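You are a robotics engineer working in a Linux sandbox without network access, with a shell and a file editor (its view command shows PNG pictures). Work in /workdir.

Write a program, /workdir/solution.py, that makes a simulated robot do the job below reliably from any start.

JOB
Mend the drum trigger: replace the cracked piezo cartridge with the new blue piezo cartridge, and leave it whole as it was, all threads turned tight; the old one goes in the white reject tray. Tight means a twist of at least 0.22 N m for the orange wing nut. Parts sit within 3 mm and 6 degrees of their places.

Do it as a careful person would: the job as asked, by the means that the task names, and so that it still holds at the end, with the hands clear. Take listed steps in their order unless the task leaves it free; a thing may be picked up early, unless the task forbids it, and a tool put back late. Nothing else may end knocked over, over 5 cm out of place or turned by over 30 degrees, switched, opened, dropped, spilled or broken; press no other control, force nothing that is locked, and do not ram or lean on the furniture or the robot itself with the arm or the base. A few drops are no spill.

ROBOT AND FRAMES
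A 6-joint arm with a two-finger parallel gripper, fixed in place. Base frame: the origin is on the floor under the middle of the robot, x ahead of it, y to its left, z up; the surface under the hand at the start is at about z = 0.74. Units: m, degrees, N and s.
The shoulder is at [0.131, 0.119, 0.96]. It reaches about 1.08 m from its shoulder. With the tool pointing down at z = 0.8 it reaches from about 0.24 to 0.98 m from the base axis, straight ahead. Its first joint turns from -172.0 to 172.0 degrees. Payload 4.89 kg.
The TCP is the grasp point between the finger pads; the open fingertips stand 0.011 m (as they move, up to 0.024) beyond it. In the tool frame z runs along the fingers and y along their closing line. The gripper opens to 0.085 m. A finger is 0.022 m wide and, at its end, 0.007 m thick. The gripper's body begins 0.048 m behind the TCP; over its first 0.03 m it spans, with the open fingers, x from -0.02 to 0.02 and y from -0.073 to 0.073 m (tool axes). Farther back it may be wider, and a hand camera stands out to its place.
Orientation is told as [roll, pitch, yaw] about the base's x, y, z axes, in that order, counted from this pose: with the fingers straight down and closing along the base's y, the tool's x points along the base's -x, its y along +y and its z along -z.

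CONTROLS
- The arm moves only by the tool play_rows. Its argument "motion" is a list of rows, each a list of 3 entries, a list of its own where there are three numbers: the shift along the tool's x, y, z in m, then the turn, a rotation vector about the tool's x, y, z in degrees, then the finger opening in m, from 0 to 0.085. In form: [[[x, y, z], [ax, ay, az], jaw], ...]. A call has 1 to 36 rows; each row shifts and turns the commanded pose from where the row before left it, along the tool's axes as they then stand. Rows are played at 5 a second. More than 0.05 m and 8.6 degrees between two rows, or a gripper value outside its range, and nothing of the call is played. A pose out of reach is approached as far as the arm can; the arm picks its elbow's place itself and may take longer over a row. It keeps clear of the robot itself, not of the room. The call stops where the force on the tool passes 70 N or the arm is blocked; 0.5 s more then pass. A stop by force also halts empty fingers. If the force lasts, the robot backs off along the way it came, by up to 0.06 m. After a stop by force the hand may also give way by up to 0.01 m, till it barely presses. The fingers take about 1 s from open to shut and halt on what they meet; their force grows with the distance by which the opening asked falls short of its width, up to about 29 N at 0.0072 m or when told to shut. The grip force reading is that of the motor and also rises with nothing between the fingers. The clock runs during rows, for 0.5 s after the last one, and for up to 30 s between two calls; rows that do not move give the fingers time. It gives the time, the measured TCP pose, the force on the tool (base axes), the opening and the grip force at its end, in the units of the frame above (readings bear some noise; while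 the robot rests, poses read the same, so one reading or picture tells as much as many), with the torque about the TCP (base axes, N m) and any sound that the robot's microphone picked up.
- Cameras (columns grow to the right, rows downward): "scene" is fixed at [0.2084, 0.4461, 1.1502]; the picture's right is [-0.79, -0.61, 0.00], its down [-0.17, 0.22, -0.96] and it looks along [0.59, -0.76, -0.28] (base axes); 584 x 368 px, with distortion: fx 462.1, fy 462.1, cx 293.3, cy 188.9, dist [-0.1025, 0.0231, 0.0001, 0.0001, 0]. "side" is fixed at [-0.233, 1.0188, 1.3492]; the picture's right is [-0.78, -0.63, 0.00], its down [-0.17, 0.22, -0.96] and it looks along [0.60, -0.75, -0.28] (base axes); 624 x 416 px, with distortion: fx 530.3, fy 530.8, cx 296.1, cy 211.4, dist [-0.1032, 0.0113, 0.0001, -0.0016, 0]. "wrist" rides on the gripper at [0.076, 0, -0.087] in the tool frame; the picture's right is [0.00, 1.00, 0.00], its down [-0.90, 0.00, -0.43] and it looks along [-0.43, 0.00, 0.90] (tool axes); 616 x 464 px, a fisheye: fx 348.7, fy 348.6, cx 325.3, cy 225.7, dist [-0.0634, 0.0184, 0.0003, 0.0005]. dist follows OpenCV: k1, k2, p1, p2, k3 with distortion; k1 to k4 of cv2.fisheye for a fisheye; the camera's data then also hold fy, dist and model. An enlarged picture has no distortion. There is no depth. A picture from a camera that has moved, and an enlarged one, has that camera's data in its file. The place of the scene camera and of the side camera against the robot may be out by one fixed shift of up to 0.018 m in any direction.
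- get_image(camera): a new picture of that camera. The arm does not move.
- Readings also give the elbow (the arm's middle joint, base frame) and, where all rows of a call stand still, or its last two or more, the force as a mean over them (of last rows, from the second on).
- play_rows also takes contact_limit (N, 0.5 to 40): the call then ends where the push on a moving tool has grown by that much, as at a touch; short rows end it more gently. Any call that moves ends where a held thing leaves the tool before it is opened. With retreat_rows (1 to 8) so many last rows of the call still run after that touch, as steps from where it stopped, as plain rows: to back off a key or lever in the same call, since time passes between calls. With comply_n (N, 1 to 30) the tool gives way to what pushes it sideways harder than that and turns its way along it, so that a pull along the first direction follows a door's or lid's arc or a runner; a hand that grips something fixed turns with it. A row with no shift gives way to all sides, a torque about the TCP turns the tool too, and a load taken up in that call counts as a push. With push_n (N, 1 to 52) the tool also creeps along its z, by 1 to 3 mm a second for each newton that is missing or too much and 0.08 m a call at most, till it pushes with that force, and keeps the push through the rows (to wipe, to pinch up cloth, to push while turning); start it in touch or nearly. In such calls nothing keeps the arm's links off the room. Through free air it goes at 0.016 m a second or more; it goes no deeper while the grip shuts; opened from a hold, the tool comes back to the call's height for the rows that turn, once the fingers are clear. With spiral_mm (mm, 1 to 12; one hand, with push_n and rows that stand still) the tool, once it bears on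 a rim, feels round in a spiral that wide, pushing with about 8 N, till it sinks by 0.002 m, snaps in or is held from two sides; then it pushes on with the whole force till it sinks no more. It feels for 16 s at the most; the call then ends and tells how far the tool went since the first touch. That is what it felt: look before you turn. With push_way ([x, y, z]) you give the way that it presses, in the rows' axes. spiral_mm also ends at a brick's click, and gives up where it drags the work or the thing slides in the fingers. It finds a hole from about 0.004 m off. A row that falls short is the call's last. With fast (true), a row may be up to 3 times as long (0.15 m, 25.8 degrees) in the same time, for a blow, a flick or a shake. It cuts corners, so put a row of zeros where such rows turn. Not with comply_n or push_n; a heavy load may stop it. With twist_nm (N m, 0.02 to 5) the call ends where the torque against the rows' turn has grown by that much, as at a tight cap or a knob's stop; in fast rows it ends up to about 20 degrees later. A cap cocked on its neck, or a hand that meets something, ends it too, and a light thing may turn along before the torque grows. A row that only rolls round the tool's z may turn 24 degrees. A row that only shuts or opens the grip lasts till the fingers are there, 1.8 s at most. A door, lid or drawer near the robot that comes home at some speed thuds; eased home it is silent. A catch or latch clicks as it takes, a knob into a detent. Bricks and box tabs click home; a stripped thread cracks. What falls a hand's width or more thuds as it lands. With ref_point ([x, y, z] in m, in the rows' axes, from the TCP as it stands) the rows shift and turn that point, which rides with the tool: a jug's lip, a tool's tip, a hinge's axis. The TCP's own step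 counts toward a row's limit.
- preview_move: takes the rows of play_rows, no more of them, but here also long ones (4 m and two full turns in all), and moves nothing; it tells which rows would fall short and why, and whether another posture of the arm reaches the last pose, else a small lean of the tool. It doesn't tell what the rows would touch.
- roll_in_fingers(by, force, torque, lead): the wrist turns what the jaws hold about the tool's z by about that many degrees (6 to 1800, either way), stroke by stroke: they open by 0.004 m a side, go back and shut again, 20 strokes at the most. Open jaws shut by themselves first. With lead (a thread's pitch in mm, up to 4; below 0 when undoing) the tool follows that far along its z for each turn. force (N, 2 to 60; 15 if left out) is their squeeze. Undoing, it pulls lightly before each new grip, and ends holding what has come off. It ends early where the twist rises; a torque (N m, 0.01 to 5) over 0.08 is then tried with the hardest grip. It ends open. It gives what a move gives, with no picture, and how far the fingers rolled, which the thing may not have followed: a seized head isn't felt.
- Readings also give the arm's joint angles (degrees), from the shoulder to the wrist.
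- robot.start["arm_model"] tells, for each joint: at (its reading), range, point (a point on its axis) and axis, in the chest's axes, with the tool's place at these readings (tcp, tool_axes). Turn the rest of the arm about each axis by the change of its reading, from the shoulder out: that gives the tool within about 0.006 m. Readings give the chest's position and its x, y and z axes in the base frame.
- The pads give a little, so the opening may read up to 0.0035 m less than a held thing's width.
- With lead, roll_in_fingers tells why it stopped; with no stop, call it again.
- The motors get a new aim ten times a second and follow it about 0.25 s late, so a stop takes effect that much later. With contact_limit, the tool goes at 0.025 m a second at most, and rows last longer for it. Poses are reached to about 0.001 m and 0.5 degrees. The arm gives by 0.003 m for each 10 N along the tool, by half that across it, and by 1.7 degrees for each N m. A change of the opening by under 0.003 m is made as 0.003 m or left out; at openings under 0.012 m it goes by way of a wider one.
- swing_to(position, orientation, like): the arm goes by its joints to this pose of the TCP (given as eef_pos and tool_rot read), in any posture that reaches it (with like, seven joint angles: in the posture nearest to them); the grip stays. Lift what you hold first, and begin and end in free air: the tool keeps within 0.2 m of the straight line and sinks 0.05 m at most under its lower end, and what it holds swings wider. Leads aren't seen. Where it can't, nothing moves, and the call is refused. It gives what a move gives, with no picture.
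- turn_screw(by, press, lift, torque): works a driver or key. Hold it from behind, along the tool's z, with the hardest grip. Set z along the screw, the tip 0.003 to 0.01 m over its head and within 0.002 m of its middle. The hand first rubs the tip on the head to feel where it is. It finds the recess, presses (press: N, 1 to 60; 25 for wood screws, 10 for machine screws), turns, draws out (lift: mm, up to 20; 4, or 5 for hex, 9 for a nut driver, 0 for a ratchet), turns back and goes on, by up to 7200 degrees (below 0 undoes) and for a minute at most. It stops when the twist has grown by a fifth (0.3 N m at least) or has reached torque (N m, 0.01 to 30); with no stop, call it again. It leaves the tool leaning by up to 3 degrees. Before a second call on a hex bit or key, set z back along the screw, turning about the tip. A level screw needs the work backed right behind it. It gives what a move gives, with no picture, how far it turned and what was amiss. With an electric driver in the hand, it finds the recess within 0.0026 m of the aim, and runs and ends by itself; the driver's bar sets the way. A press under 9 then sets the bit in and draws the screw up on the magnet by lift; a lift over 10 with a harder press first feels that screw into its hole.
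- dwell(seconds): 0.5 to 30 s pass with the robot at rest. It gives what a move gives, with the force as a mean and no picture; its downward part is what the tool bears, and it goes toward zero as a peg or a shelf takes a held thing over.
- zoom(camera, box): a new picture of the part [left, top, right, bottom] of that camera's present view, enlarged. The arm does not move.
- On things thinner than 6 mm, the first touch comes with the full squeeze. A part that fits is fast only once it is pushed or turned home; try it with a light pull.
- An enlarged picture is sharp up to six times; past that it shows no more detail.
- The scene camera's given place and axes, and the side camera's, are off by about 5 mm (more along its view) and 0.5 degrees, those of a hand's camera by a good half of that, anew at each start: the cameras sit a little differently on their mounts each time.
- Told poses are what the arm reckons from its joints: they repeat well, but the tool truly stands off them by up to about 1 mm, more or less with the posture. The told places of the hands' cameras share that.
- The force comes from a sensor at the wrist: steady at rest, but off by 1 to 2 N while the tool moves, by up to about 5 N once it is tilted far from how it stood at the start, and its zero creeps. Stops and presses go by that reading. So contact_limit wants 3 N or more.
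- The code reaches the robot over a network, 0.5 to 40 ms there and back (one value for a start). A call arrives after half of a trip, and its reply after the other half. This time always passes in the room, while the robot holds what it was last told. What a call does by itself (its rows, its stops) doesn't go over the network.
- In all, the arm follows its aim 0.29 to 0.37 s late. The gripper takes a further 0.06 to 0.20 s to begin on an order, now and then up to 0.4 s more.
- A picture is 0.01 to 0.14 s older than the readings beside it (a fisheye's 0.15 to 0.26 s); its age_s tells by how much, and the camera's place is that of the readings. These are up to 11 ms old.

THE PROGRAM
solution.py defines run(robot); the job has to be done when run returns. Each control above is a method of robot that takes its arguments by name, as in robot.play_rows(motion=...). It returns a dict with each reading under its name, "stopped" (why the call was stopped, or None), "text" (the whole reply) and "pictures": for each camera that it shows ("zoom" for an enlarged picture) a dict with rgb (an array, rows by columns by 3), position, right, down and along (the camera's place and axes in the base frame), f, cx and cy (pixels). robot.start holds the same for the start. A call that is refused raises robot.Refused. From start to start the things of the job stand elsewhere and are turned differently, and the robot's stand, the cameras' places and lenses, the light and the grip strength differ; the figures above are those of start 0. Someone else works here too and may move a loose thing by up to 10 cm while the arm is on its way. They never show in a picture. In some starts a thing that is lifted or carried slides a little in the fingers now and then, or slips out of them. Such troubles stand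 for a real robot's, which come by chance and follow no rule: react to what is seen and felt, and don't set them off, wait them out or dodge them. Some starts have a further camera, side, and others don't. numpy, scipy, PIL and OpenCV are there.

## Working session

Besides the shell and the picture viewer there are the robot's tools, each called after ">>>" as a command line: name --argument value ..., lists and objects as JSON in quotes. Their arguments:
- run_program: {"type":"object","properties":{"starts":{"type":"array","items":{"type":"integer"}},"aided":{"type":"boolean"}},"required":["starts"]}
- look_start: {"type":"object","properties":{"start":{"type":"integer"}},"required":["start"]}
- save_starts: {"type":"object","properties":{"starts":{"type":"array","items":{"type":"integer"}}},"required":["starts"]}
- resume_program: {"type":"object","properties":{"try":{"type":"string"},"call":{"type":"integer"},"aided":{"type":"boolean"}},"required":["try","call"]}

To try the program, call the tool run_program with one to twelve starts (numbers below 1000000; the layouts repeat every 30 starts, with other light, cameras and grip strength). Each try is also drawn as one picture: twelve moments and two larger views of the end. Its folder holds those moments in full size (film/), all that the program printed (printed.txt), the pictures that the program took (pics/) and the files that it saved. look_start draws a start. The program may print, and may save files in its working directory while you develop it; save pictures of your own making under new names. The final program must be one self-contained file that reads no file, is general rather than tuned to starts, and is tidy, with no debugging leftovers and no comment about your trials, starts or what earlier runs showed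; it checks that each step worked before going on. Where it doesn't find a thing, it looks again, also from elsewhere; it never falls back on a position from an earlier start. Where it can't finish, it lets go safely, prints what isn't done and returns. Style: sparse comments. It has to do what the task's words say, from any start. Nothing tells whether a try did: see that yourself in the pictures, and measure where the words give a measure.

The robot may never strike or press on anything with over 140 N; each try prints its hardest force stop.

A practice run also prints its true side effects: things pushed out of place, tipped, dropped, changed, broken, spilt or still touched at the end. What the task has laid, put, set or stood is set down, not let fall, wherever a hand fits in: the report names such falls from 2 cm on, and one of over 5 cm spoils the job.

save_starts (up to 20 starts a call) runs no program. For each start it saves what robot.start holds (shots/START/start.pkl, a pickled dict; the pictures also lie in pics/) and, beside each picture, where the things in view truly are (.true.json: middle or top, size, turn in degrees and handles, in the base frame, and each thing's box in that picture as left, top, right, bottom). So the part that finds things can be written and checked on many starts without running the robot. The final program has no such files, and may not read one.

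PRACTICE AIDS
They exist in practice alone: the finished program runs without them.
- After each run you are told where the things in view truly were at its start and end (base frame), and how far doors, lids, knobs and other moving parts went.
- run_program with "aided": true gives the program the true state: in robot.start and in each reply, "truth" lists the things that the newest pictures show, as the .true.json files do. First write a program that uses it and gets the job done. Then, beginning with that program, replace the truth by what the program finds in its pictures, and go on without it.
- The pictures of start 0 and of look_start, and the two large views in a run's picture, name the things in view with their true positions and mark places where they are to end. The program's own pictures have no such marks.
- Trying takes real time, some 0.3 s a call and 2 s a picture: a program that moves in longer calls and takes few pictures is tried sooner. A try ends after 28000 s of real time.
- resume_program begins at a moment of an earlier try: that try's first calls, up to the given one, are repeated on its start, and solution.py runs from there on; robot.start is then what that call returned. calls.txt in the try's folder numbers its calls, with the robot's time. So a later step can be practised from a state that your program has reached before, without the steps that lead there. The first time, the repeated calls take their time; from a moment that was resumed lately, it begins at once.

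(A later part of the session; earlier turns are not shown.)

```bash
cd /workdir; ls; ls runs | tail -20; for s in 23 25 26; do echo == $s; grep -E 'twist|turn_home|tighten' runs/023_start$s/log.txt | head -60; done
```

```text
__pycache__
aided.py
build.sh
chaos.py
dev.py
ed.py
exp.py
exp2.py
final_v1.py
hooks.py
lg.sh
lint.py
mont.py
pics
plan.py
raw.py
reg.py
resume.txt
rp.py
runs
shots
solution.py
src
src_v017
src_v019b
start0
t1.py
t10.py
t11.py
t12.py
t13.py
t2.py
t3.py
t4.py
t5.py
t6.py
t7.py
t8.py
t9.py
tools_list.py
tools_list2.py
v
xlib.py
021_start61
021_start62
021_start65
021_start70
021_start74
021_start77
022_start20
022_start21
022_start22
022_start23
022_start24
022_start25
022_start26
022_start27
022_start28
022_start29
023_start22
023_start23
023_start25
023_start26
== 23
  732| 636  tighten first
  746| 645   turn_home first
  753| 648      twist 0.02 yaw 90 z 847.9 w 47.9
  860| 735      stop {'twist_nm': 0.22} stopped in row 4: the torque grew by the at [665.1 132.3 842.1] 56.4 goal [665.6 133.2 841.6] F [-0.1, -0.6, 0.1] Tz -0.18 w 0.0157
  866| 744      twist 0.05 yaw 43 z 842.1 w 16.1
  873| 753      twist 0.16 yaw 29 z 842.0 w 16.1
  879| 764      twist 0.18 yaw 15 z 842.0 w 16.1
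  885| 775      twist 0.29 yaw 1 z 842.0 w 16.1
  892| 786      twist 0.38 yaw -13 z 842.0 w 16.1
  898| 795      twist 0.38 yaw -19 z 842.0 w 16.1
  904| 806      twist 0.32 yaw -25 z 841.9 w 16.1
  910| 817      twist 0.47 yaw -37 z 841.7 w 16.4
  910| 817   > turn_home first = 0.45
  974| 870  tighten second
  990| 880   turn_home second
  996| 883      twist -0.01 yaw 89 z 847.8 w 47.9
 1108| 974      stop {'twist_nm': 0.22} stopped in row 4: the torque grew by the at [665.4 -11.4 841.5] 52.9 goal [665.5 -11.  841.6] F [0.7, 0.1, 0.0] Tz -0.14 w 0.0157
 1115| 984      twist 0.05 yaw 40 z 841.4 w 16.1
 1121| 994      twist 0.12 yaw 26 z 841.4 w 16.1
 1127|1003      twist 0.21 yaw 12 z 841.3 w 16.1
 1134|1013      twist 0.28 yaw -2 z 841.3 w 16.1
 1140|1023      twist 0.27 yaw -15 z 841.0 w 16.1
 1146|1033      twist 0.41 yaw -28 z 841.0 w 16.4
 1146|1033   > turn_home second = 0.42
== 25
  758| 652  tighten first
  770| 661   turn_home first
  776| 664      twist 0.00 yaw 76 z 846.8 w 48.1
  890| 758      stop {'twist_nm': 0.22} stopped in row 4: the torque grew by the at [663.6  31.2 840.9] 42.7 goal [663.7  31.4 841.1] F [0.4, 0.0, -0.5] Tz -0.15 w 0.0156
  896| 768      twist 0.08 yaw 29 z 840.9 w 16.1
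  902| 779      twist 0.13 yaw 15 z 840.8 w 16.1
  908| 789      twist 0.19 yaw 1 z 840.8 w 16.1
  915| 799      twist 0.26 yaw -13 z 840.8 w 16.1
  921| 810      twist 0.32 yaw -27 z 840.7 w 16.1
  928| 821      twist 0.47 yaw -36 z 840.7 w 16.1
  928| 821   > turn_home first = 0.47
  990| 873  tighten second
 1009| 885   turn_home second
 1016| 888      twist -0.01 yaw 90 z 846.4 w 48.1
 1126| 974      stop {'twist_nm': 0.22} stopped in row 4: the torque grew by the at [ 664.6 -112.6  840.4] 51.1 goal [ 664.2 -112.8  841. ] F [0.7, 0.0, 0.1] Tz -0.13 w 0.0156
 1132| 983      twist 0.09 yaw 38 z 840.4 w 16.1
 1138| 994      twist 0.15 yaw 24 z 840.5 w 16.1
 1145|1003      twist 0.21 yaw 10 z 840.5 w 16.1
 1151|1012      twist 0.37 yaw -4 z 840.7 w 16.1
 1157|1021      twist 0.30 yaw -10 z 840.6 w 16.1
 1164|1032      twist 0.50 yaw -20 z 840.6 w 16.1
 1164|1032   > turn_home second = 0.50
== 26
  784| 682  tighten first
  804| 694   turn_home first
  810| 697      twist 0.01 yaw 91 z 845.7 w 48.1
  926| 800      stop {'twist_nm': 0.22} stopped in row 8: the torque grew by the at [760.8 -66.4 840.1] 13.1 goal [762.6 -65.9 841.9] F [-0.2, -0.5, 1.2] Tz -0.12 w 0.0156
  933| 817      twist 0.10 yaw -0 z 840.0 w 16.1
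  939| 834      twist 0.16 yaw -14 z 840.0 w 16.1
  946| 849      twist 0.18 yaw -28 z 840.0 w 16.1
  952| 868      twist 0.11 yaw -42 z 839.9 w 16.1
  958| 886      twist 0.18 yaw -56 z 839.9 w 16.1
  965| 902      twist 0.22 yaw -70 z 839.9 w 16.1
  971| 918      twist 0.21 yaw -84 z 839.9 w 16.1
  984| 933      twist 0.02 yaw 106 z 841.9 w 15.6
  991| 942      twist 0.63 yaw 92 z 841.6 w 16.3
  991| 942   > turn_home first = 0.62
 1058| 989  tighten second
 1070| 997   turn_home second
 1077| 999      twist 0.01 yaw 91 z 847.8 w 48.1
 1192|1098      stop {'twist_nm': 0.22} stopped in row 4: the torque grew by the at [ 765.5 -208.6  842.1] 52.1 goal [ 765.2 -208.5  841.6] F [0.6, -0.6, 0.7] Tz -0.16 w 0.0156
 1198|1109      twist 0.07 yaw 39 z 842.1 w 16.1
 1204|1119      twist 0.14 yaw 25 z 842.0 w 16.1
 1211|1130      twist 0.23 yaw 11 z 842.0 w 16.1
 1217|1142      twist 0.32 yaw -3 z 841.9 w 16.1
 1224|1153      twist 0.36 yaw -13 z 841.9 w 16.3
 1230|1163      twist 0.60 yaw -20 z 841.9 w 16.3
 1230|1163   > turn_home second = 0.59
```

```bash
cd /workdir; cat src/h_handler.py
```

```text
# ---------------------------------------------------------------- handling parts

PITCH = 1 * MM
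FULL_PACE = 22.6
SWING_OPENING = 48 * MM
WANTED_TWIST = 0.42
LEAST_TWIST = 0.28
HUB_SLIP = 20


class Handler(Finder):
    """Grips, carries, seats and turns the parts."""

    def close_on(self, part, grasp):
        arm, relative = self.arm, inverse(part.pose) @ grasp.tool
        self.travel(backed(grasp.tool, APPROACH))
        arm.set_jaw(grasp.opening)
        self.expect(part)
        arm.go(backed(part.pose @ relative, APPROACH))
        if arm.move(part.pose @ relative, step=4 * MM, rest=2, contact_limit=5):
            part.lose()
            raise Setback("the fingers met something on their way down")
        self.expect(part)
        aside = length((part.pose @ relative - arm.tool)[:2, 3])
        if aside > 0.5 * MM and arm.settle(part.pose @ relative, contact_limit=8):
            part.lose()
            raise Setback("the fingers met something beside it")
        arm.set_jaw(0)
        if not -4.5 * MM < arm.width - grasp.width < 4 * MM:
            part.lose()
            raise Setback("the fingers did not close on it")

    def take(self, part):
        """Counts the gripped part as held, and notes how it sits in the fingers."""
        self.confirm(part, gripped=True)
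        self.held, self.offset = part, inverse(self.arm.tool) @ part.pose
        self.arm.load_width = self.arm.width

    def check_grip(self):
        """Measures how far the held part has slid in the fingers: downward, or else in any way that the pads allow."""
        part, tool = self.held, self.arm.tool
        view = self.zoom(apply(tool @ self.offset, part.shape.corners), 9 * MM)

        def best_fit(degrees, millimetres, asides, spins):
            prior = belief(degrees, millimetres, tool[:3, :3])
            starts = [tool @ shifted(self.offset, np.array([aside, 0, slide]) * MM) @ spun(spin)
                      for aside, slide, spin in product(asides, (0, 3, 6, 9), spins)]
            return likeliest(fit_edges(part.gripped_shape, start, [view], (), (start, prior)) for start in starts)

        fit = best_fit([0.1, 0.05, 0.7], [0.1, 0.3, 3], [0], [0])
        if fit.support < 0.85:
            spins = (0, -14, 14) if part.shape is NUT else (0,)
            freer = best_fit([0.1, 6, 0.7 if part.long else 8], [3, 0.3, 3], (0, -3, 3), spins)
            fit = freer if freer.tally > fit.tally + 18 else fit
        if fit.support > 0.55:
            self.offset, part.pose = inverse(tool) @ fit.pose, fit.pose

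    def release(self, opening=16 * MM):
        """Opens the fingers and draws them clear."""
        arm = self.arm
        if self.held:
            self.held.pose = arm.tool @ self.offset
        self.held = arm.load_width = None
        if arm.jaw < arm.width - 1 * MM:
            arm.set_jaw(min(arm.width + opening, WIDEST))
        arm.move(backed(arm.aim, APPROACH), step=5 * MM, rest=2, contact_limit=12)

    def shove(self, part, start, shift):
        """Slides the part along with the shut fingers."""
        arm = self.arm
        arm.set_jaw(0)
        self.travel(start)
        part.lose()
        if arm.move(start, step=4 * MM, rest=2, contact_limit=5):
            raise Setback("the fingers met something on their way down")
        arm.move(shifted(start, shift), step=5 * MM, contact_limit=8)
        arm.go(shifted(arm.aim, -unit(shift) * 4 * MM))
        self.release()

    def resting_pose(self, tool, spot, relief):
        """The tool's pose with the held part standing over spot; None if the hand is in the way."""
        tool = shifted(tool, [*(spot - (tool @ self.offset)[:2, 3]), 0])
        tool = shifted(tool, UP * relief.overlap(tool @ self.offset, self.held.shape.body))
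        gap = max(relief.hand_overlap(tool, hand_points(self.arm.width + wider)) for wider in (0, 16 * MM))
        tool = shifted(tool, UP * max(gap, 0))
        return tool if gap < (6 * MM if length(lean_of(tool)) > 10 else 0.5 * MM) and self.arm.reaches(tool) else None

    def set_down(self, goal):
        part, arm, wanted = self.held, self.arm, goal @ self.offset
        self.travel(goal)
        arm.move(shifted(goal, -UP * 5 * MM), step=3 * MM, contact_limit=4)
        if arm.tool[2, 3] > goal[2, 3] + 10 * MM:
            raise Setback("something lies where it was to be set down")
        self.release()
        part.pose = at_height(part.pose, wanted[2, 3])
        if tilt_of(wanted) > 2 or not self.confirm(part):
            part.lose()

    def put_aside(self):
        """Sets the held part down on a bare spot of the board, as upright as the hand can."""
        bench, part = self.bench, self.held
        relief = Relief(bench, 2 * MM, [part])
        room, options = relief.room(), []
        part.pose = self.arm.tool @ self.offset
        for quarter in range(4):
            yaw = wrap(heading(bench.base.pose[:3, 0]) + 90 * quarter)
            turning = abs(yaw - wrist_yaw(self.arm.aim)) / 1500 + 0.1 * (quarter % 2) + 0.2 * (abs(yaw) > 110)
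            for rank, tool in enumerate(righting_leans(self.offset, yaw)):
                options += [(cost + turning + 0.25 * rank, tool, spot)
                            for cost, spot in free_spots(bench, part, tool @ self.offset, room, relief)]
        for _, tool, spot in sorted(options, key=lambda option: option[0]):
            goal = self.resting_pose(tool, spot, relief)
            if goal is not None:
                return self.set_down(goal)
        raise Setback("there is no room to set it down")

    def seating_pose(self, part):
        """The tool's pose with the held part in its seat."""
        bench = self.bench
        seat = bench.base.pose @ part.seat
        if part is bench.cap:
            seat[:2, 3] = (seat[:2, 3] + bench.new.pose[:2, 3]) / 2
        if part.shape is NUT:
            seat = shifted(seat, UP * THREAD_START)
        if not part.long:
            yaw = heading(seat[:3, 0]) % 180 - 180 * (wrist_yaw(self.arm.aim) < 0)
            seat = level(seat[:3, 3], yaw + heading((tool_pose((0, 0, 0), 0) @ self.offset)[:3, 0]))
        return seat @ inverse(self.offset)

    def expect_base(self):
        """Checks on the base past the held part, which hides too much of it for a better measure."""
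        believed = self.bench.base.pose
        if not self.confirm(self.bench.base):
            raise Setback("the trigger is not where it was")
        self.bench.move_base(believed)

    def push_home(self, height, entry, slack):
        """Lowers the tool to this height: more firmly once the part has entered, in a spiral where it catches."""
        arm, home, entered = self.arm, height + slack, height + max(entry - 6 * MM, 3.5 * MM)
        arm.move(at_height(arm.aim, height - 3 * MM), step=2.5 * MM, contact_limit=4)
        for feel in (False, True):
            if feel and arm.tool[2, 3] > home:
                arm.play([(arm.aim, 0)] * 3, push_n=6, spiral_mm=3)
            if home < arm.tool[2, 3] < entered:
                arm.move(at_height(arm.aim, height - 3 * MM), step=2.5 * MM, contact_limit=10)
        return arm.tool[2, 3] < home

    def seat(self, part):
        """Puts the held part into its seat."""
        arm, base = self.arm, self.bench.base
        if part.long:
            across = base.pose[:3, 1] * np.sign(-base.pose[0, 1])
            self.travel(shifted(self.seating_pose(part), 0.07 * across + 0.035 * UP))
            self.expect_base()
        for _ in range(3):
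            self.travel(self.seating_pose(part))
            if not part.long:
                self.expect_base()
            self.check_grip()
            goal = self.seating_pose(part)
            entry = Relief(self.bench, 2 * MM, [part]).overlap(goal @ self.offset, part.shape.body)
            arm.settle(shifted(goal, UP * (entry + 3 * MM)), contact_limit=5)
            if self.push_home(goal[2, 3], entry, 2 * MM if part.round else 4 * MM):
                self.release()
                part.pose = level(apply(goal, self.offset[:3, 3]), heading(part.pose[:3, 0]))
                return
        raise Setback("it does not go into its seat")

    def regrip(self, nut, sense):
        """Grips the nut's hub where the wrist has most room to turn on; returns the degrees that it has."""
        arm, middle = self.arm, middle_yaw(nut.place)
        start = middle - sense * 70 + wrap(heading(nut.pose[:3, 0]) - middle + sense * 70, 180)
        arm.set_jaw(SWING_OPENING)
        place = nut.place + UP * (finger_reach(NUT.size[1]) - nut.depth)
        arm.go(tool_pose(place, wrist_yaw(arm.aim)))
        arm.roll(start - wrist_yaw(arm.aim), 0, FULL_PACE)
        arm.set_jaw(0)
        if not 11 * MM < arm.width < 24 * MM:
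            nut.lose()
            raise Setback("the fingers did not close on its hub")
        return min(180, WRIST_RANGE - sense * (start - middle))

    def turn_nut(self, nut, degrees, **options):
        """Turns the gripped nut and follows its thread; returns why it stopped early, or None."""
        arm, height = self.arm, self.bench.rise(nut)
        before = wrist_yaw(arm.tool)
        rise = np.clip(height + degrees / 360 * PITCH, 0, THREAD_START + PITCH) - height
        stop = arm.roll(degrees, rise, **options)
        turned = wrist_yaw(arm.tool) - before
        nut.pose = level(nut.pose[:3, 3] + UP * rise * turned / degrees, heading(nut.pose[:3, 0]) + turned)
        return stop

    def lift_off(self, nut):
        """Tries the gripped nut with a light pull, and takes it if it follows."""
        arm, start = self.arm, self.arm.aim
        height, weight = arm.tool[2, 3], arm.state["force"][2]
        arm.go(shifted(start, UP * 3 * MM), step=1.5 * MM, rest=3)
        if arm.state["force"][2] < weight - 3.5:
            arm.go(start)
            return False
        nut.pose = shifted(nut.pose, UP * (arm.tool[2, 3] - height))
        self.take(nut)
        return True

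    def turn_off(self, nut):
        """Undoes the gripped nut until it can be lifted. It is turned slowly where it may be tight or bind."""
        nut.tight = False
        if self.bench.rise(nut) > THREAD_START - 2 * PITCH and self.lift_off(nut):
            return
        for _ in range(20):
            rise = self.bench.rise(nut)
            pace = FULL_PACE if PITCH < rise < THREAD_START - 0.75 * PITCH else 8
            binds = self.turn_nut(nut, self.regrip(nut, 1), pace=pace, twist_nm=0.3 if rise > PITCH else 0.7)
            if (binds or self.bench.rise(nut) > THREAD_START + 0.25 * PITCH) and self.lift_off(nut):
                return
            if binds:
                self.turn_nut(nut, -45, pace=8, twist_nm=0.3)
                break
        nut.lose()
        raise Setback("it does not come off its stud")

    def turn_home(self, nut):
        """Runs the gripped nut down its thread and tightens it; returns the twist that it holds.

        Once the nut bears, it is turned in short steps, and the twist is read while the wrist holds it."""
        arm, bench = self.arm, self.bench
        arm.set_jaw(SWING_OPENING)
        zero, twists, bearing = arm.twist(), [0.0], False
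        for stroke in range(20):
            room = self.regrip(nut, -1)
            end = wrist_yaw(arm.aim) - room
            if stroke < 2 and bench.rise(nut) > THREAD_START / 2:
                arm.go(shifted(arm.aim, -UP * 1 * MM))
            if not bearing:
                pace = FULL_PACE if bench.rise(nut) > 1.5 * PITCH else 12
                bearing = bool(self.turn_nut(nut, -room, pace=pace, twist_nm=0.22))
            while bearing and wrist_yaw(arm.aim) - end > 6:
                self.turn_nut(nut, -np.clip((WANTED_TWIST - twists[-1]) * 100, 6, 14), pace=5)
                twists.append(arm.twist() - zero)
                stalled = len(twists) > 3 and LEAST_TWIST < twists[-1] < twists[-4] + 0.03
                if twists[-1] > WANTED_TWIST or stalled or len(twists) > 24:
                    return max(twists)
                if len(twists) > 5 and max(twists[-5:]) < 0.08:
                    twists, bearing = [0.0], False
            if bearing:
                nut.pose = nut.pose @ spun(HUB_SLIP)
        return max(twists)
```

```bash
cd /workdir; cat src/i_job.py; cat hooks.py
```

```text
# ---------------------------------------------------------------- the job

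class Repair(Handler):
    """Works toward the mended trigger from whatever state the bench is in."""

    def __init__(self, robot):
        super().__init__(robot)
        self.troubles = (Setback, robot.Refused, ValueError, cv2.error)
        self.busy = []

    def get_bearings(self):
        bench = self.bench
        self.find_board()
        self.feel_board()
        self.find_base()
        for part in bench.parts:
            if part is not bench.new:
                part.pose = bench.base.pose @ part.seat
        self.calibrate()
        self.hover(*next(self.lookouts()))
        self.find_board()

    def take_stock(self):
        """Checks the loose things from above, finds what has gone astray, and checks the trigger from close by."""
        bench = self.bench
        self.hover(*next(self.lookouts()))
        view = self.glance()
        if bench.vacated(view, bench.base):
            self.find_base()
        for thing in bench.known(bench.base):
            if not bench.seated(thing) and bench.vacated(view, thing):
                thing.lose()
        for thing in bench.things:
            if thing.pose is None:
                self.search(thing, view)
        self.check_base()
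        bench.match_studs()
        for top in [part for part in bench.parts if bench.seated(part) and part.shape is not NUT][-1:]:
            if not self.confirm(top) and not self.inspect(top, top.place, 0.2):
                raise Setback(f"the {top.name} is not where it was")

    def next_step(self):
        bench = self.bench
        astray = [part for part in bench.parts if bench.in_the_way(part)]
        if astray:
            return self.remove, max(astray, key=lambda part: part.place[2])
        missing = [part for part in bench.stack if not bench.seated(part)]
        if missing and missing[0].shape is not NUT:
            covering = [part for part in bench.stack[bench.stack.index(missing[0]):] if bench.seated(part)]
            if covering:
                return self.remove, covering[-1]
        if bench.old.pose is not None and not bench.discarded():
            if bench.tray.pose is not None or bench.seated(bench.old):
                return self.remove, bench.old
        for part in bench.stack:
            if part in missing:
                return self.install, part
            if part.shape is NUT and not part.tight:
                return self.tighten, part
        return None if bench.discarded() else (self.remove, bench.old)

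    def grip(self, part):
        """Closes the fingers on the part and returns the grasp; or makes room for that and returns None."""
        if part.pose is None:
            raise Setback("it is not in sight")
        grasp = choose_grasp(part, Relief(self.bench, 2 * MM, [part]), self.arm.reaches)
        if grasp:
            self.close_on(part, grasp)
        else:
            self.make_room(part)
        return grasp

    def make_room(self, part):
        """Pushes the part into the open, or else takes away what hems it in."""
        bench = self.bench
        push = choose_shove(bench, part, self.arm.reaches)
        if push:
            return self.shove(part, *push)
        neighbours = bench.known(part, bench.base, bench.tray)
        for other in sorted(neighbours, key=lambda other: length(other.place - part.place)):
            pile = [other]
            if bench.seated(other):
                pile = [above for above in bench.parts[bench.parts.index(other):] if bench.seated(above)]
            if part not in pile and choose_grasp(part, Relief(bench, 2 * MM, [part, *pile]), self.arm.reaches):
                self.busy.append(part)
                if pile[-1] not in self.busy:
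                    return self.remove(pile[-1])
        raise Setback("the fingers find no room round it")

    def remove(self, part):
        """Takes a part to the tray if it is the cracked one, or else to a bare spot of the board."""
        bench = self.bench
        on_stud = part.shape is NUT and bench.seated(part)
        if not self.grip(part):
            return
        if on_stud:
            self.turn_off(part)
        else:
            self.take(part)
        if part is bench.old and bench.tray.pose is not None:
            self.discard()
        else:
            self.put_aside()

    def discard(self):
        bench, tray = self.bench, self.bench.tray
        for _ in range(3):
            relief = Relief(bench, 2 * MM, [self.held])
            yaws = sorted(wrap(heading(tray.pose[:3, 0]) + np.arange(4) * 90),
                          key=lambda yaw: abs(yaw - wrist_yaw(self.arm.aim)))
            goals = (self.resting_pose(tool_pose((0, 0, 0), yaw), tray.place[:2], relief) for yaw in yaws)
            goal = next((goal for goal in goals if goal is not None), None)
            if goal is None:
                raise Setback("the hand cannot get into the tray")
            self.travel(shifted(goal, UP * 0.04))
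            if self.confirm(tray):
                return self.set_down(goal)
            if not self.search(tray, self.glance()):
                break
        raise Setback("the tray is not where it was")

    def install(self, part):
        grasp = self.grip(part)
        if not grasp:
            return
        self.take(part)
        if not grasp.square:
            return self.put_aside()
        self.seat(part)
        self.expect(part)

    def tighten(self, nut):
        bench = self.bench
        if not self.grip(nut):
            return
        twist = self.turn_home(nut)
        self.release()
        self.check_base()
        if not self.inspect(nut, nut.place) or not bench.seated(nut):
            raise Setback("it has left its stud")
        if twist < LEAST_TWIST or bench.rise(nut) > 2 * MM:
            self.remove(nut)
            raise Setback("it did not run down its thread")
        nut.tight = True
        print(f"The {nut.name} is tightened to {twist:.2f} N m.")

    def free_hand(self, trouble):
        """After a setback, sets down whatever is held and draws the fingers clear."""
        arm, part = self.arm, self.held
        try:
            if part and not isinstance(trouble, (Slipped, Blocked)):
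                return self.put_aside()
        except self.troubles as further:
            print("It could not be parked -", further)
        arm.load_width = None
        if self.held:
            arm.play([(arm.aim, 0)] * 5)
        if self.held and arm.width > 3 * MM:
            arm.move(at_height(arm.aim, self.bench.z), step=3 * MM, contact_limit=4)
        self.release()
        if length(lean_of(arm.aim)) > 10:
            arm.move(tool_pose(arm.aim[:3, 3] + UP * 0.1, wrist_yaw(arm.aim)), step=5 * MM, contact_limit=12)
        if part:
            part.lose()

    def attempt(self, step, *parts):
        self.busy = []
        try:
            step(*parts)
            return True
        except self.troubles as trouble:
            print("Setback in", step.__name__, *(part.name for part in parts), "-", trouble)
            self.free_hand(trouble)
            return False

    def withdraw(self):
        aim = self.arm.aim
        self.arm.move(at_height(aim, max(aim[2, 3], self.bench.z + 0.25)), rest=2)

    def undone(self):
        bench = self.bench
        left = [f"the {part.name} is not in its seat" for part in bench.stack if not bench.seated(part)]
        left += [f"the {nut.name} is not tight" for nut in bench.nuts if bench.seated(nut) and not nut.tight]
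        return left + ["the cracked cartridge is not in the tray"] * (not bench.discarded())

    def work(self):
        if not any(self.attempt(self.get_bearings) for _ in range(3)):
            return
        tries = Counter()
        while tries.total() < 60 and max(tries.values(), default=0) < 9:
            if not self.attempt(self.take_stock):
                tries["stock"] += 1
                continue
            step = self.next_step()
            if step is None:
                return
            tries[step] += 1
            self.attempt(*step)


def run(robot):
    repair = Repair(robot)
    repair.work()
    repair.attempt(repair.withdraw)
    left = repair.undone()
    print("Not done: " + "; ".join(left) if left else "The trigger is mended and the cracked cartridge is in the tray.")


# ===== development hooks (not part of the final program)
import pickle, time, traceback
LOG = open('log.txt', 'w'); T0 = time.time(); JOB = []; DEPTH = [0]; NSAVE = [0]; TRUTH = {}
def log(*a): print('%5.0f|%4.0f' % (JOB[0].arm.state['time'] if JOB else 0, time.time() - T0), ' ' * DEPTH[0], *a, file=LOG, flush=True)
def ps(f): return 'None' if f is None else '[%.1f %.1f %.1f] t%.1f y%.1f' % (*f[:3, 3] * 1000, tilt_of(f), heading(f[:3, 0]))
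def short(a):
    if isinstance(a, Thing): return a.name.split()[0] if a.shape in (NUT, CARTRIDGE) else a.name.split()[-1]
    if isinstance(a, Grasp): return 'grasp(yaw%.0f lean%.0f w%.1f o%.0f sq%d)' % (wrist_yaw(a.tool), length(lean_of(a.tool)), a.width * 1e3, a.opening * 1e3, a.square)
    if isinstance(a, np.ndarray): return ps(a) if a.shape == (4, 4) else str((a * 1000).round().astype(int))
    if isinstance(a, (float, np.floating)): return '%.2f' % a
    return '' if isinstance(a, View) else str(a)
FITS = []; VIEWS = []
_fit = fit_edges
def fit_edges(*a, **k):
    r = _fit(*a, **k); FITS.append(r); return r
_pur = Bench.purity; PUR = []
def purity(s, v, t):
    r = _pur(s, v, t); PUR.append(round(float(r), 2)); return r
Bench.purity = purity
_view = Finder.view
def view(s, p):
    v = _view(s, p); VIEWS.append((p, v.tool, s.arm.width)); return v
Finder.view = view
def trace(cls, name, enter=False, save=False):
    f = getattr(cls, name)
    def g(s, *a, **k):
        if enter: log(name, *map(short, a))
        DEPTH[0] += 1; n, m, v = len(FITS), len(PUR), len(VIEWS); before = [t.pose for t in s.bench.things]
        try: r = f(s, *a, **k)
        except Exception as e:
            DEPTH[0] -= 1; log('!!', name, repr(e)[:150])
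            if name != 'calibrate': raise
            r = e; DEPTH[0] += 1
        DEPTH[0] -= 1; x = []
        if save:
            NSAVE[0] += 1; x += ['#%d' % NSAVE[0]]
            pickle.dump(dict(name=name, args=[s.bench.things.index(q) if isinstance(q, Thing) else q for q in a], before=before, after=[t.pose for t in s.bench.things], board=s.bench.board, half=s.bench.half, mount=s.mount, tint=s.tint, result=bool(r), time=s.arm.state['time'],
                views=[({**p, 'rgb': cv2.imencode('.jpg', p['rgb'], [1, 97])[1]}, t, w) for p, t, w in VIEWS[v:]]), open('v%03d.pkl' % NSAVE[0], 'wb'))
            if len(FITS) > n: x += ['sup %.2f' % max(FITS[n:], key=lambda q: q.tally).support]
            x += PUR[m:]
            t = a[0] if a and isinstance(a[0], Thing) else s.held
            if t: x += [ps(t.pose)]
        if name in ('take', 'check_grip'): x += ['offset', ps(s.offset)]
        if name == 'calibrate': x += [ps(s.bench.base.pose), (difference(s.mount, np.eye(4)) * np.r_[[57.3] * 3, [1e3] * 3]).round(2)]
        if name in ('find_board', 'feel_board'): x += [ps(s.bench.board), s.bench.half.round(3), np.round(s.tint, 2)]
        if not enter or r is not None: log('>', name, *map(short, a), '=', short(r) if r is not None else '', *x)
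        if DEPTH[0] == 0: del VIEWS[:], FITS[:]
        if isinstance(r, Exception): raise r
        return r
    g.__name__ = name; setattr(cls, name, g)
for n in ('confirm', 'inspect', 'check_grip', 'calibrate'): trace(Repair, n, save=True)
for n in ('find_board', 'feel_board', 'take'): trace(Repair, n)
for n in ('search', 'remove', 'install', 'tighten', 'close_on', 'set_down', 'seat', 'turn_off', 'turn_home', 'make_room', 'shove', 'free_hand', 'take_stock'): trace(Repair, n, enter=True)
_play = Arm.play
CAP_TIME = 2600
def play(s, w, **k):
    if s.state['time'] > CAP_TIME or time.time() - T0 > 3600: print('DEV CAP'); raise SystemExit
    try: r = _play(s, w, **k)
    finally:
        st = s.state
        if st['stopped'] or 'push_n' in k or 'out of reach' in st['text']:
            ex = [l[:170] for l in st['text'].split('\n') if l != st['stopped'] and l.split(':')[0] not in ('mean force','time','eef_pos','tool_rot','force','wrist_torque','width','grip_force','joint angles','elbow','chest position','chest axes',"joints allow a turn about the tool's z of")]
            log('  stop', k, (st['stopped'] or '')[:40], 'at', np.round(np.multiply(st['eef_pos'], 1e3), 1), st['tool_rot'][2], 'goal', (w[-1][0][:3, 3] * 1e3).round(1), 'F', st['force'], 'Tz', st['wrist_torque'][2], 'w', st['width'], *ex)
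    return r
Arm.play = play
_tw = Arm.twist
def twist(s):
    r = _tw(s); log('  twist %.2f yaw %.0f z %.1f w %.1f' % (r, s.state['tool_rot'][2], s.state['eef_pos'][2] * 1e3, s.width * 1e3)); return r
Arm.twist = twist
_tn = Handler.turn_nut
def turn_nut(s, nut, deg, **k):
    f0 = s.arm.state['force']; r = _tn(s, nut, deg, **k); st = s.arm.state
    print('%.0f' % st['time'], short(nut), '%.0f' % deg, 'F0', f0, 'F', st['force'], 'T', st['wrist_torque'][2], 'miss', ((s.arm.tool - s.arm.aim)[:3, 3] * 1e3).round(1), 'w', st['width'], bool(r), file=NUTLOG, flush=True); return r
Handler.turn_nut = turn_nut; NUTLOG = open('nut.txt', 'w')
_lo = Handler.lift_off
def lift_off(s, nut):
    f0 = s.arm.state['force']; r = _lo(s, nut); log('  lift_off', r, f0, s.arm.state['force']); return r
Handler.lift_off = lift_off
_init = Finder.__init__
def init(s, robot):
    _init(s, robot); JOB.append(s)
Finder.__init__ = init
_bear = Repair.get_bearings
def get_bearings(s):
    if s.robot.start['time'] < 1: return _bear(s)
    import glob, os
    S = os.getcwd().split('_start')[-1].split('_')[0]; best = None
    for p in sorted(glob.glob('/workdir/runs/%s_start%s/v*.pkl' % (open('/workdir/resume.txt').read().strip(), S))):
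        d = pickle.load(open(p, 'rb'))
        if d['time'] <= s.robot.start['time'] + .05: best = d
    b = s.bench; b.board, b.half, s.mount, s.tint = best['board'], best['half'], best['mount'], best['tint']
    for t, p in zip(b.things, best['after']): t.pose = p
    log('resumed from', best['time'])
Repair.get_bearings = get_bearings
_run = run
def run(robot):
    try: _run(robot)
    except SystemExit: pass
    except Exception: log(traceback.format_exc()); print('CRASH', traceback.format_exc()[-120:])
    for t in JOB[0].bench.things: log('END', short(t), ps(t.pose), t.tight)
```

```bash
cd /workdir; sed -n 784,1060p runs/023_start26/log.txt | grep -v 'confirm' | cut -c1-220 | sed -n 1,400p | awk 'NR<30 || NR>110' | head -150; cat runs/023_start26/nut.txt | tail -60
```

```text
168 second 180 F0 [-0.4, 0.0, 0.5] F [2.2, -5.0, 0.5] T -0.03 miss [ 0.4 -1.7  0.1] w 0.0161 False
177 second 180 F0 [0.0, 0.0, 0.6] F [0.5, -5.2, -0.1] T -0.03 miss [ 0.3 -2.2 -0.2] w 0.0161 False
186 second 180 F0 [-0.8, 0.0, 0.2] F [0.3, -5.2, 0.3] T -0.02 miss [ 0.1 -2.1 -0.1] w 0.0161 False
195 second 180 F0 [0.5, -0.3, 0.7] F [0.7, -5.3, 0.4] T -0.03 miss [ 0.3 -1.7 -0.3] w 0.0161 False
207 second 180 F0 [0.3, -0.1, 0.1] F [0.0, -5.5, -0.6] T -0.03 miss [ 0.4 -1.6 -0.1] w 0.0161 False
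219 second 180 F0 [1.6, 0.9, 0.7] F [1.6, -5.0, -0.3] T 0.0 miss [ 0.1 -1.1 -0.5] w 0.0161 False
268 first 180 F0 [-2.5, 0.2, 1.3] F [-3.2, -1.0, -0.2] T -0.02 miss [ 0.6 -1.2  0.1] w 0.0161 False
279 first 180 F0 [-3.1, -1.3, 0.4] F [-3.3, -1.9, 1.5] T -0.03 miss [ 0.4 -0.3 -0. ] w 0.0161 False
288 first 180 F0 [-2.3, 0.3, 0.8] F [-2.8, -1.0, 1.5] T -0.02 miss [ 0.5 -1.  -0.1] w 0.0161 False
296 first 180 F0 [-1.9, -0.5, 0.4] F [-2.1, -1.3, 0.5] T -0.02 miss [ 0.4 -0.4 -0.3] w 0.0161 False
305 first 180 F0 [-2.5, 0.4, -0.1] F [-2.9, -1.0, 0.7] T -0.02 miss [ 0.6 -1.  -0. ] w 0.0161 False
313 first 180 F0 [-2.6, -0.3, 0.2] F [-2.7, -1.0, 0.4] T -0.03 miss [ 0.6 -0.9  0.2] w 0.0161 False
322 first 180 F0 [-2.2, -0.4, 1.2] F [-3.0, -2.2, 0.8] T -0.02 miss [ 0.3 -0.6  0.2] w 0.0161 False
330 first 180 F0 [0.0, 0.1, 0.4] F [-3.3, -1.4, 0.4] T -0.01 miss [ 0.7 -0.5 -0.2] w 0.0161 False
339 first 180 F0 [-1.6, 0.2, -0.4] F [0.0, -0.1, 0.1] T -0.04 miss [ 0.7 -0.5 -0.2] w 0.0161 False
347 first 180 F0 [0.3, 0.6, -0.1] F [0.0, -0.6, 0.3] T -0.04 miss [ 0.6 -0.8  0.1] w 0.0161 False
356 first 180 F0 [-0.8, -0.2, -0.4] F [0.4, -0.9, 0.1] T -0.03 miss [ 0.7 -0.6  0.3] w 0.0161 False
368 first 180 F0 [-0.9, 0.1, 0.2] F [0.4, -0.5, 0.4] T -0.02 miss [ 0.8 -0.7  0.3] w 0.0161 False
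379 first 180 F0 [-1.5, -1.1, 0.5] F [0.8, -0.5, 0.1] T 0.02 miss [ 1.  -0.3 -0. ] w 0.0161 False
817 first -180 F0 [4.4, -2.8, 0.7] F [4.8, -3.0, 1.3] T 0.05 miss [-0.4 -0.4 -0.7] w 0.0161 False
827 first -180 F0 [3.1, -0.2, 1.5] F [3.4, -1.9, 2.1] T 0.04 miss [-0.9 -1.  -0.8] w 0.0161 False
836 first -180 F0 [2.0, -1.2, 0.3] F [5.5, -2.9, -0.4] T 0.04 miss [-1.2 -0.6 -2.3] w 0.0161 False
845 first -180 F0 [2.6, -1.0, 0.7] F [4.5, -0.6, 0.3] T 0.05 miss [-1.2 -0.4 -2. ] w 0.0161 False
853 first -180 F0 [1.9, -0.9, 1.2] F [1.4, -0.7, 0.3] T 0.03 miss [-1.1 -0.4 -1.8] w 0.0161 False
862 first -180 F0 [1.9, -0.6, 0.7] F [-0.3, -0.2, 0.5] T 0.04 miss [-1.5 -0.5 -1.6] w 0.0161 False
870 first -180 F0 [0.8, -0.7, 0.3] F [-0.1, -1.9, -0.1] T 0.04 miss [-1.3 -0.5 -1.9] w 0.0161 False
879 first -180 F0 [0.6, -1.3, 0.3] F [-1.4, -1.6, 0.9] T 0.04 miss [-1.4 -0.4 -2. ] w 0.0161 False
888 first -180 F0 [0.2, -0.5, 1.2] F [0.6, -1.1, 1.1] T 0.04 miss [-1.4 -0.4 -2. ] w 0.0161 False
897 first -180 F0 [0.1, -0.1, 0.0] F [-0.2, -0.5, 1.3] T 0.04 miss [-1.5 -0.2 -2. ] w 0.0161 False
907 first -180 F0 [1.2, -1.1, 0.0] F [-0.8, -1.2, 0.8] T 0.04 miss [-1.5 -0.5 -1.8] w 0.0161 False
917 first -180 F0 [-0.1, -0.5, 0.2] F [-0.4, -0.6, 0.8] T 0.06 miss [-1.6 -0.3 -1.6] w 0.0161 False
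926 first -180 F0 [0.4, -0.6, 1.7] F [-0.2, -0.5, 1.2] T -0.12 miss [0. 0. 0.] w 0.0156 True
928 first -14 F0 [-0.2, -0.5, 1.2] F [0.0, -0.7, 0.3] T 0.27 miss [0.2 0.1 0. ] w 0.0161 False
934 first -14 F0 [0.3, -1.1, 0.4] F [-0.4, -0.2, 0.5] T 0.21 miss [ 0.1  0.1 -0.1] w 0.0161 False
940 first -14 F0 [-0.1, 0.0, -0.1] F [-0.9, -0.6, 1.7] T 0.32 miss [ 0.1  0.1 -0.1] w 0.0161 False
947 first -14 F0 [-0.8, 0.2, 1.6] F [0.8, -1.1, 0.5] T 0.31 miss [ 0.4  0.2 -0.1] w 0.0161 False
953 first -14 F0 [-0.7, -1.2, 1.8] F [-0.3, -0.4, 1.5] T 0.4 miss [ 0.3  0.2 -0.1] w 0.0161 False
960 first -14 F0 [-1.2, -0.2, 1.3] F [0.6, -1.7, 0.8] T 0.4 miss [ 0.1  0.3 -0.1] w 0.0161 False
966 first -14 F0 [-0.5, -0.6, 0.3] F [1.7, -1.2, 0.8] T 0.37 miss [-0.1  0.4 -0.2] w 0.0161 False
979 first -14 F0 [-4.3, -2.5, 1.6] F [-8.6, -1.3, 17.1] T 0.07 miss [-1.  -1.6  0.1] w 0.0156 False
986 first -14 F0 [-1.9, -2.5, 0.6] F [1.7, -1.2, 0.9] T 0.79 miss [ 0.2  0.1 -0.2] w 0.0168 False
1084 second -180 F0 [0.5, 0.6, 4.2] F [1.0, -1.8, 3.9] T 0.03 miss [ 0.  -1.6  1.2] w 0.0161 False
1093 second -180 F0 [-0.3, 0.4, 3.1] F [0.8, -3.4, 3.1] T 0.03 miss [ 0.  -1.3  1. ] w 0.0161 False
1102 second -180 F0 [-0.3, 0.4, 0.7] F [0.5, -2.9, 0.7] T 0.04 miss [ 0.1 -1.2  0.3] w 0.0161 False
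1110 second -180 F0 [1.2, -0.2, 0.8] F [-1.4, -3.0, 1.7] T 0.04 miss [-0.1 -1.6  0.1] w 0.0161 False
1119 second -180 F0 [-1.5, 0.2, 0.2] F [-1.4, -3.9, 1.5] T 0.02 miss [ 0.  -1.5 -0.1] w 0.0161 False
1127 second -180 F0 [0.6, -0.6, 1.5] F [0.6, -1.7, 0.7] T 0.03 miss [ 0.  -1.2  0.5] w 0.0161 False
1136 second -180 F0 [-1.2, 0.2, 0.0] F [2.1, -2.7, 0.4] T 0.03 miss [ 0.2 -1.4  0.3] w 0.0161 False
1144 second -180 F0 [-0.1, 0.0, 0.4] F [1.4, -3.1, 1.5] T 0.03 miss [-0.1 -1.5  0.1] w 0.0161 False
1153 second -180 F0 [-2.3, -0.3, 0.4] F [-1.2, -2.9, 1.0] T 0.03 miss [ 0.  -1.4  0.4] w 0.0161 False
1163 second -180 F0 [-2.6, 0.3, 0.7] F [1.4, -2.7, 0.3] T 0.03 miss [-0.1 -1.3  0.3] w 0.0161 False
1173 second -180 F0 [-2.3, -0.5, 0.8] F [-1.5, -3.0, 1.0] T 0.04 miss [ 0.  -1.2  0.3] w 0.0161 False
1183 second -180 F0 [-1.6, 0.1, 0.9] F [-2.2, -3.3, 1.1] T 0.06 miss [-0.1 -1.3  0.6] w 0.0161 False
1192 second -180 F0 [-1.9, 0.0, 0.4] F [0.6, -0.6, 0.7] T -0.16 miss [0. 0. 0.] w 0.0156 True
1193 second -14 F0 [0.6, -0.6, 0.7] F [2.4, -1.0, 0.3] T 0.16 miss [ 0.1 -0.1 -0.1] w 0.0161 False
1200 second -14 F0 [1.1, -0.6, 0.3] F [-0.3, -0.7, 1.0] T 0.32 miss [ 0.  -0.3 -0.1] w 0.0161 False
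1206 second -14 F0 [-0.4, -1.1, 1.5] F [0.8, 0.0, 0.5] T 0.58 miss [-0.2 -0.4 -0.1] w 0.0161 False
1212 second -14 F0 [-0.6, -1.0, 1.2] F [-4.0, -0.2, 1.3] T 0.56 miss [-0.4 -0.4 -0.1] w 0.0163 False
1219 second -11 F0 [-3.2, -0.5, 1.0] F [-2.7, -3.0, 0.5] T 0.73 miss [-0.5 -0.4 -0.2] w 0.0163 False
1225 second -6 F0 [-4.4, -2.0, 0.6] F [-4.4, -1.6, 0.5] T 0.99 miss [-0.4 -0.4 -0.1] w 0.0168 False
```

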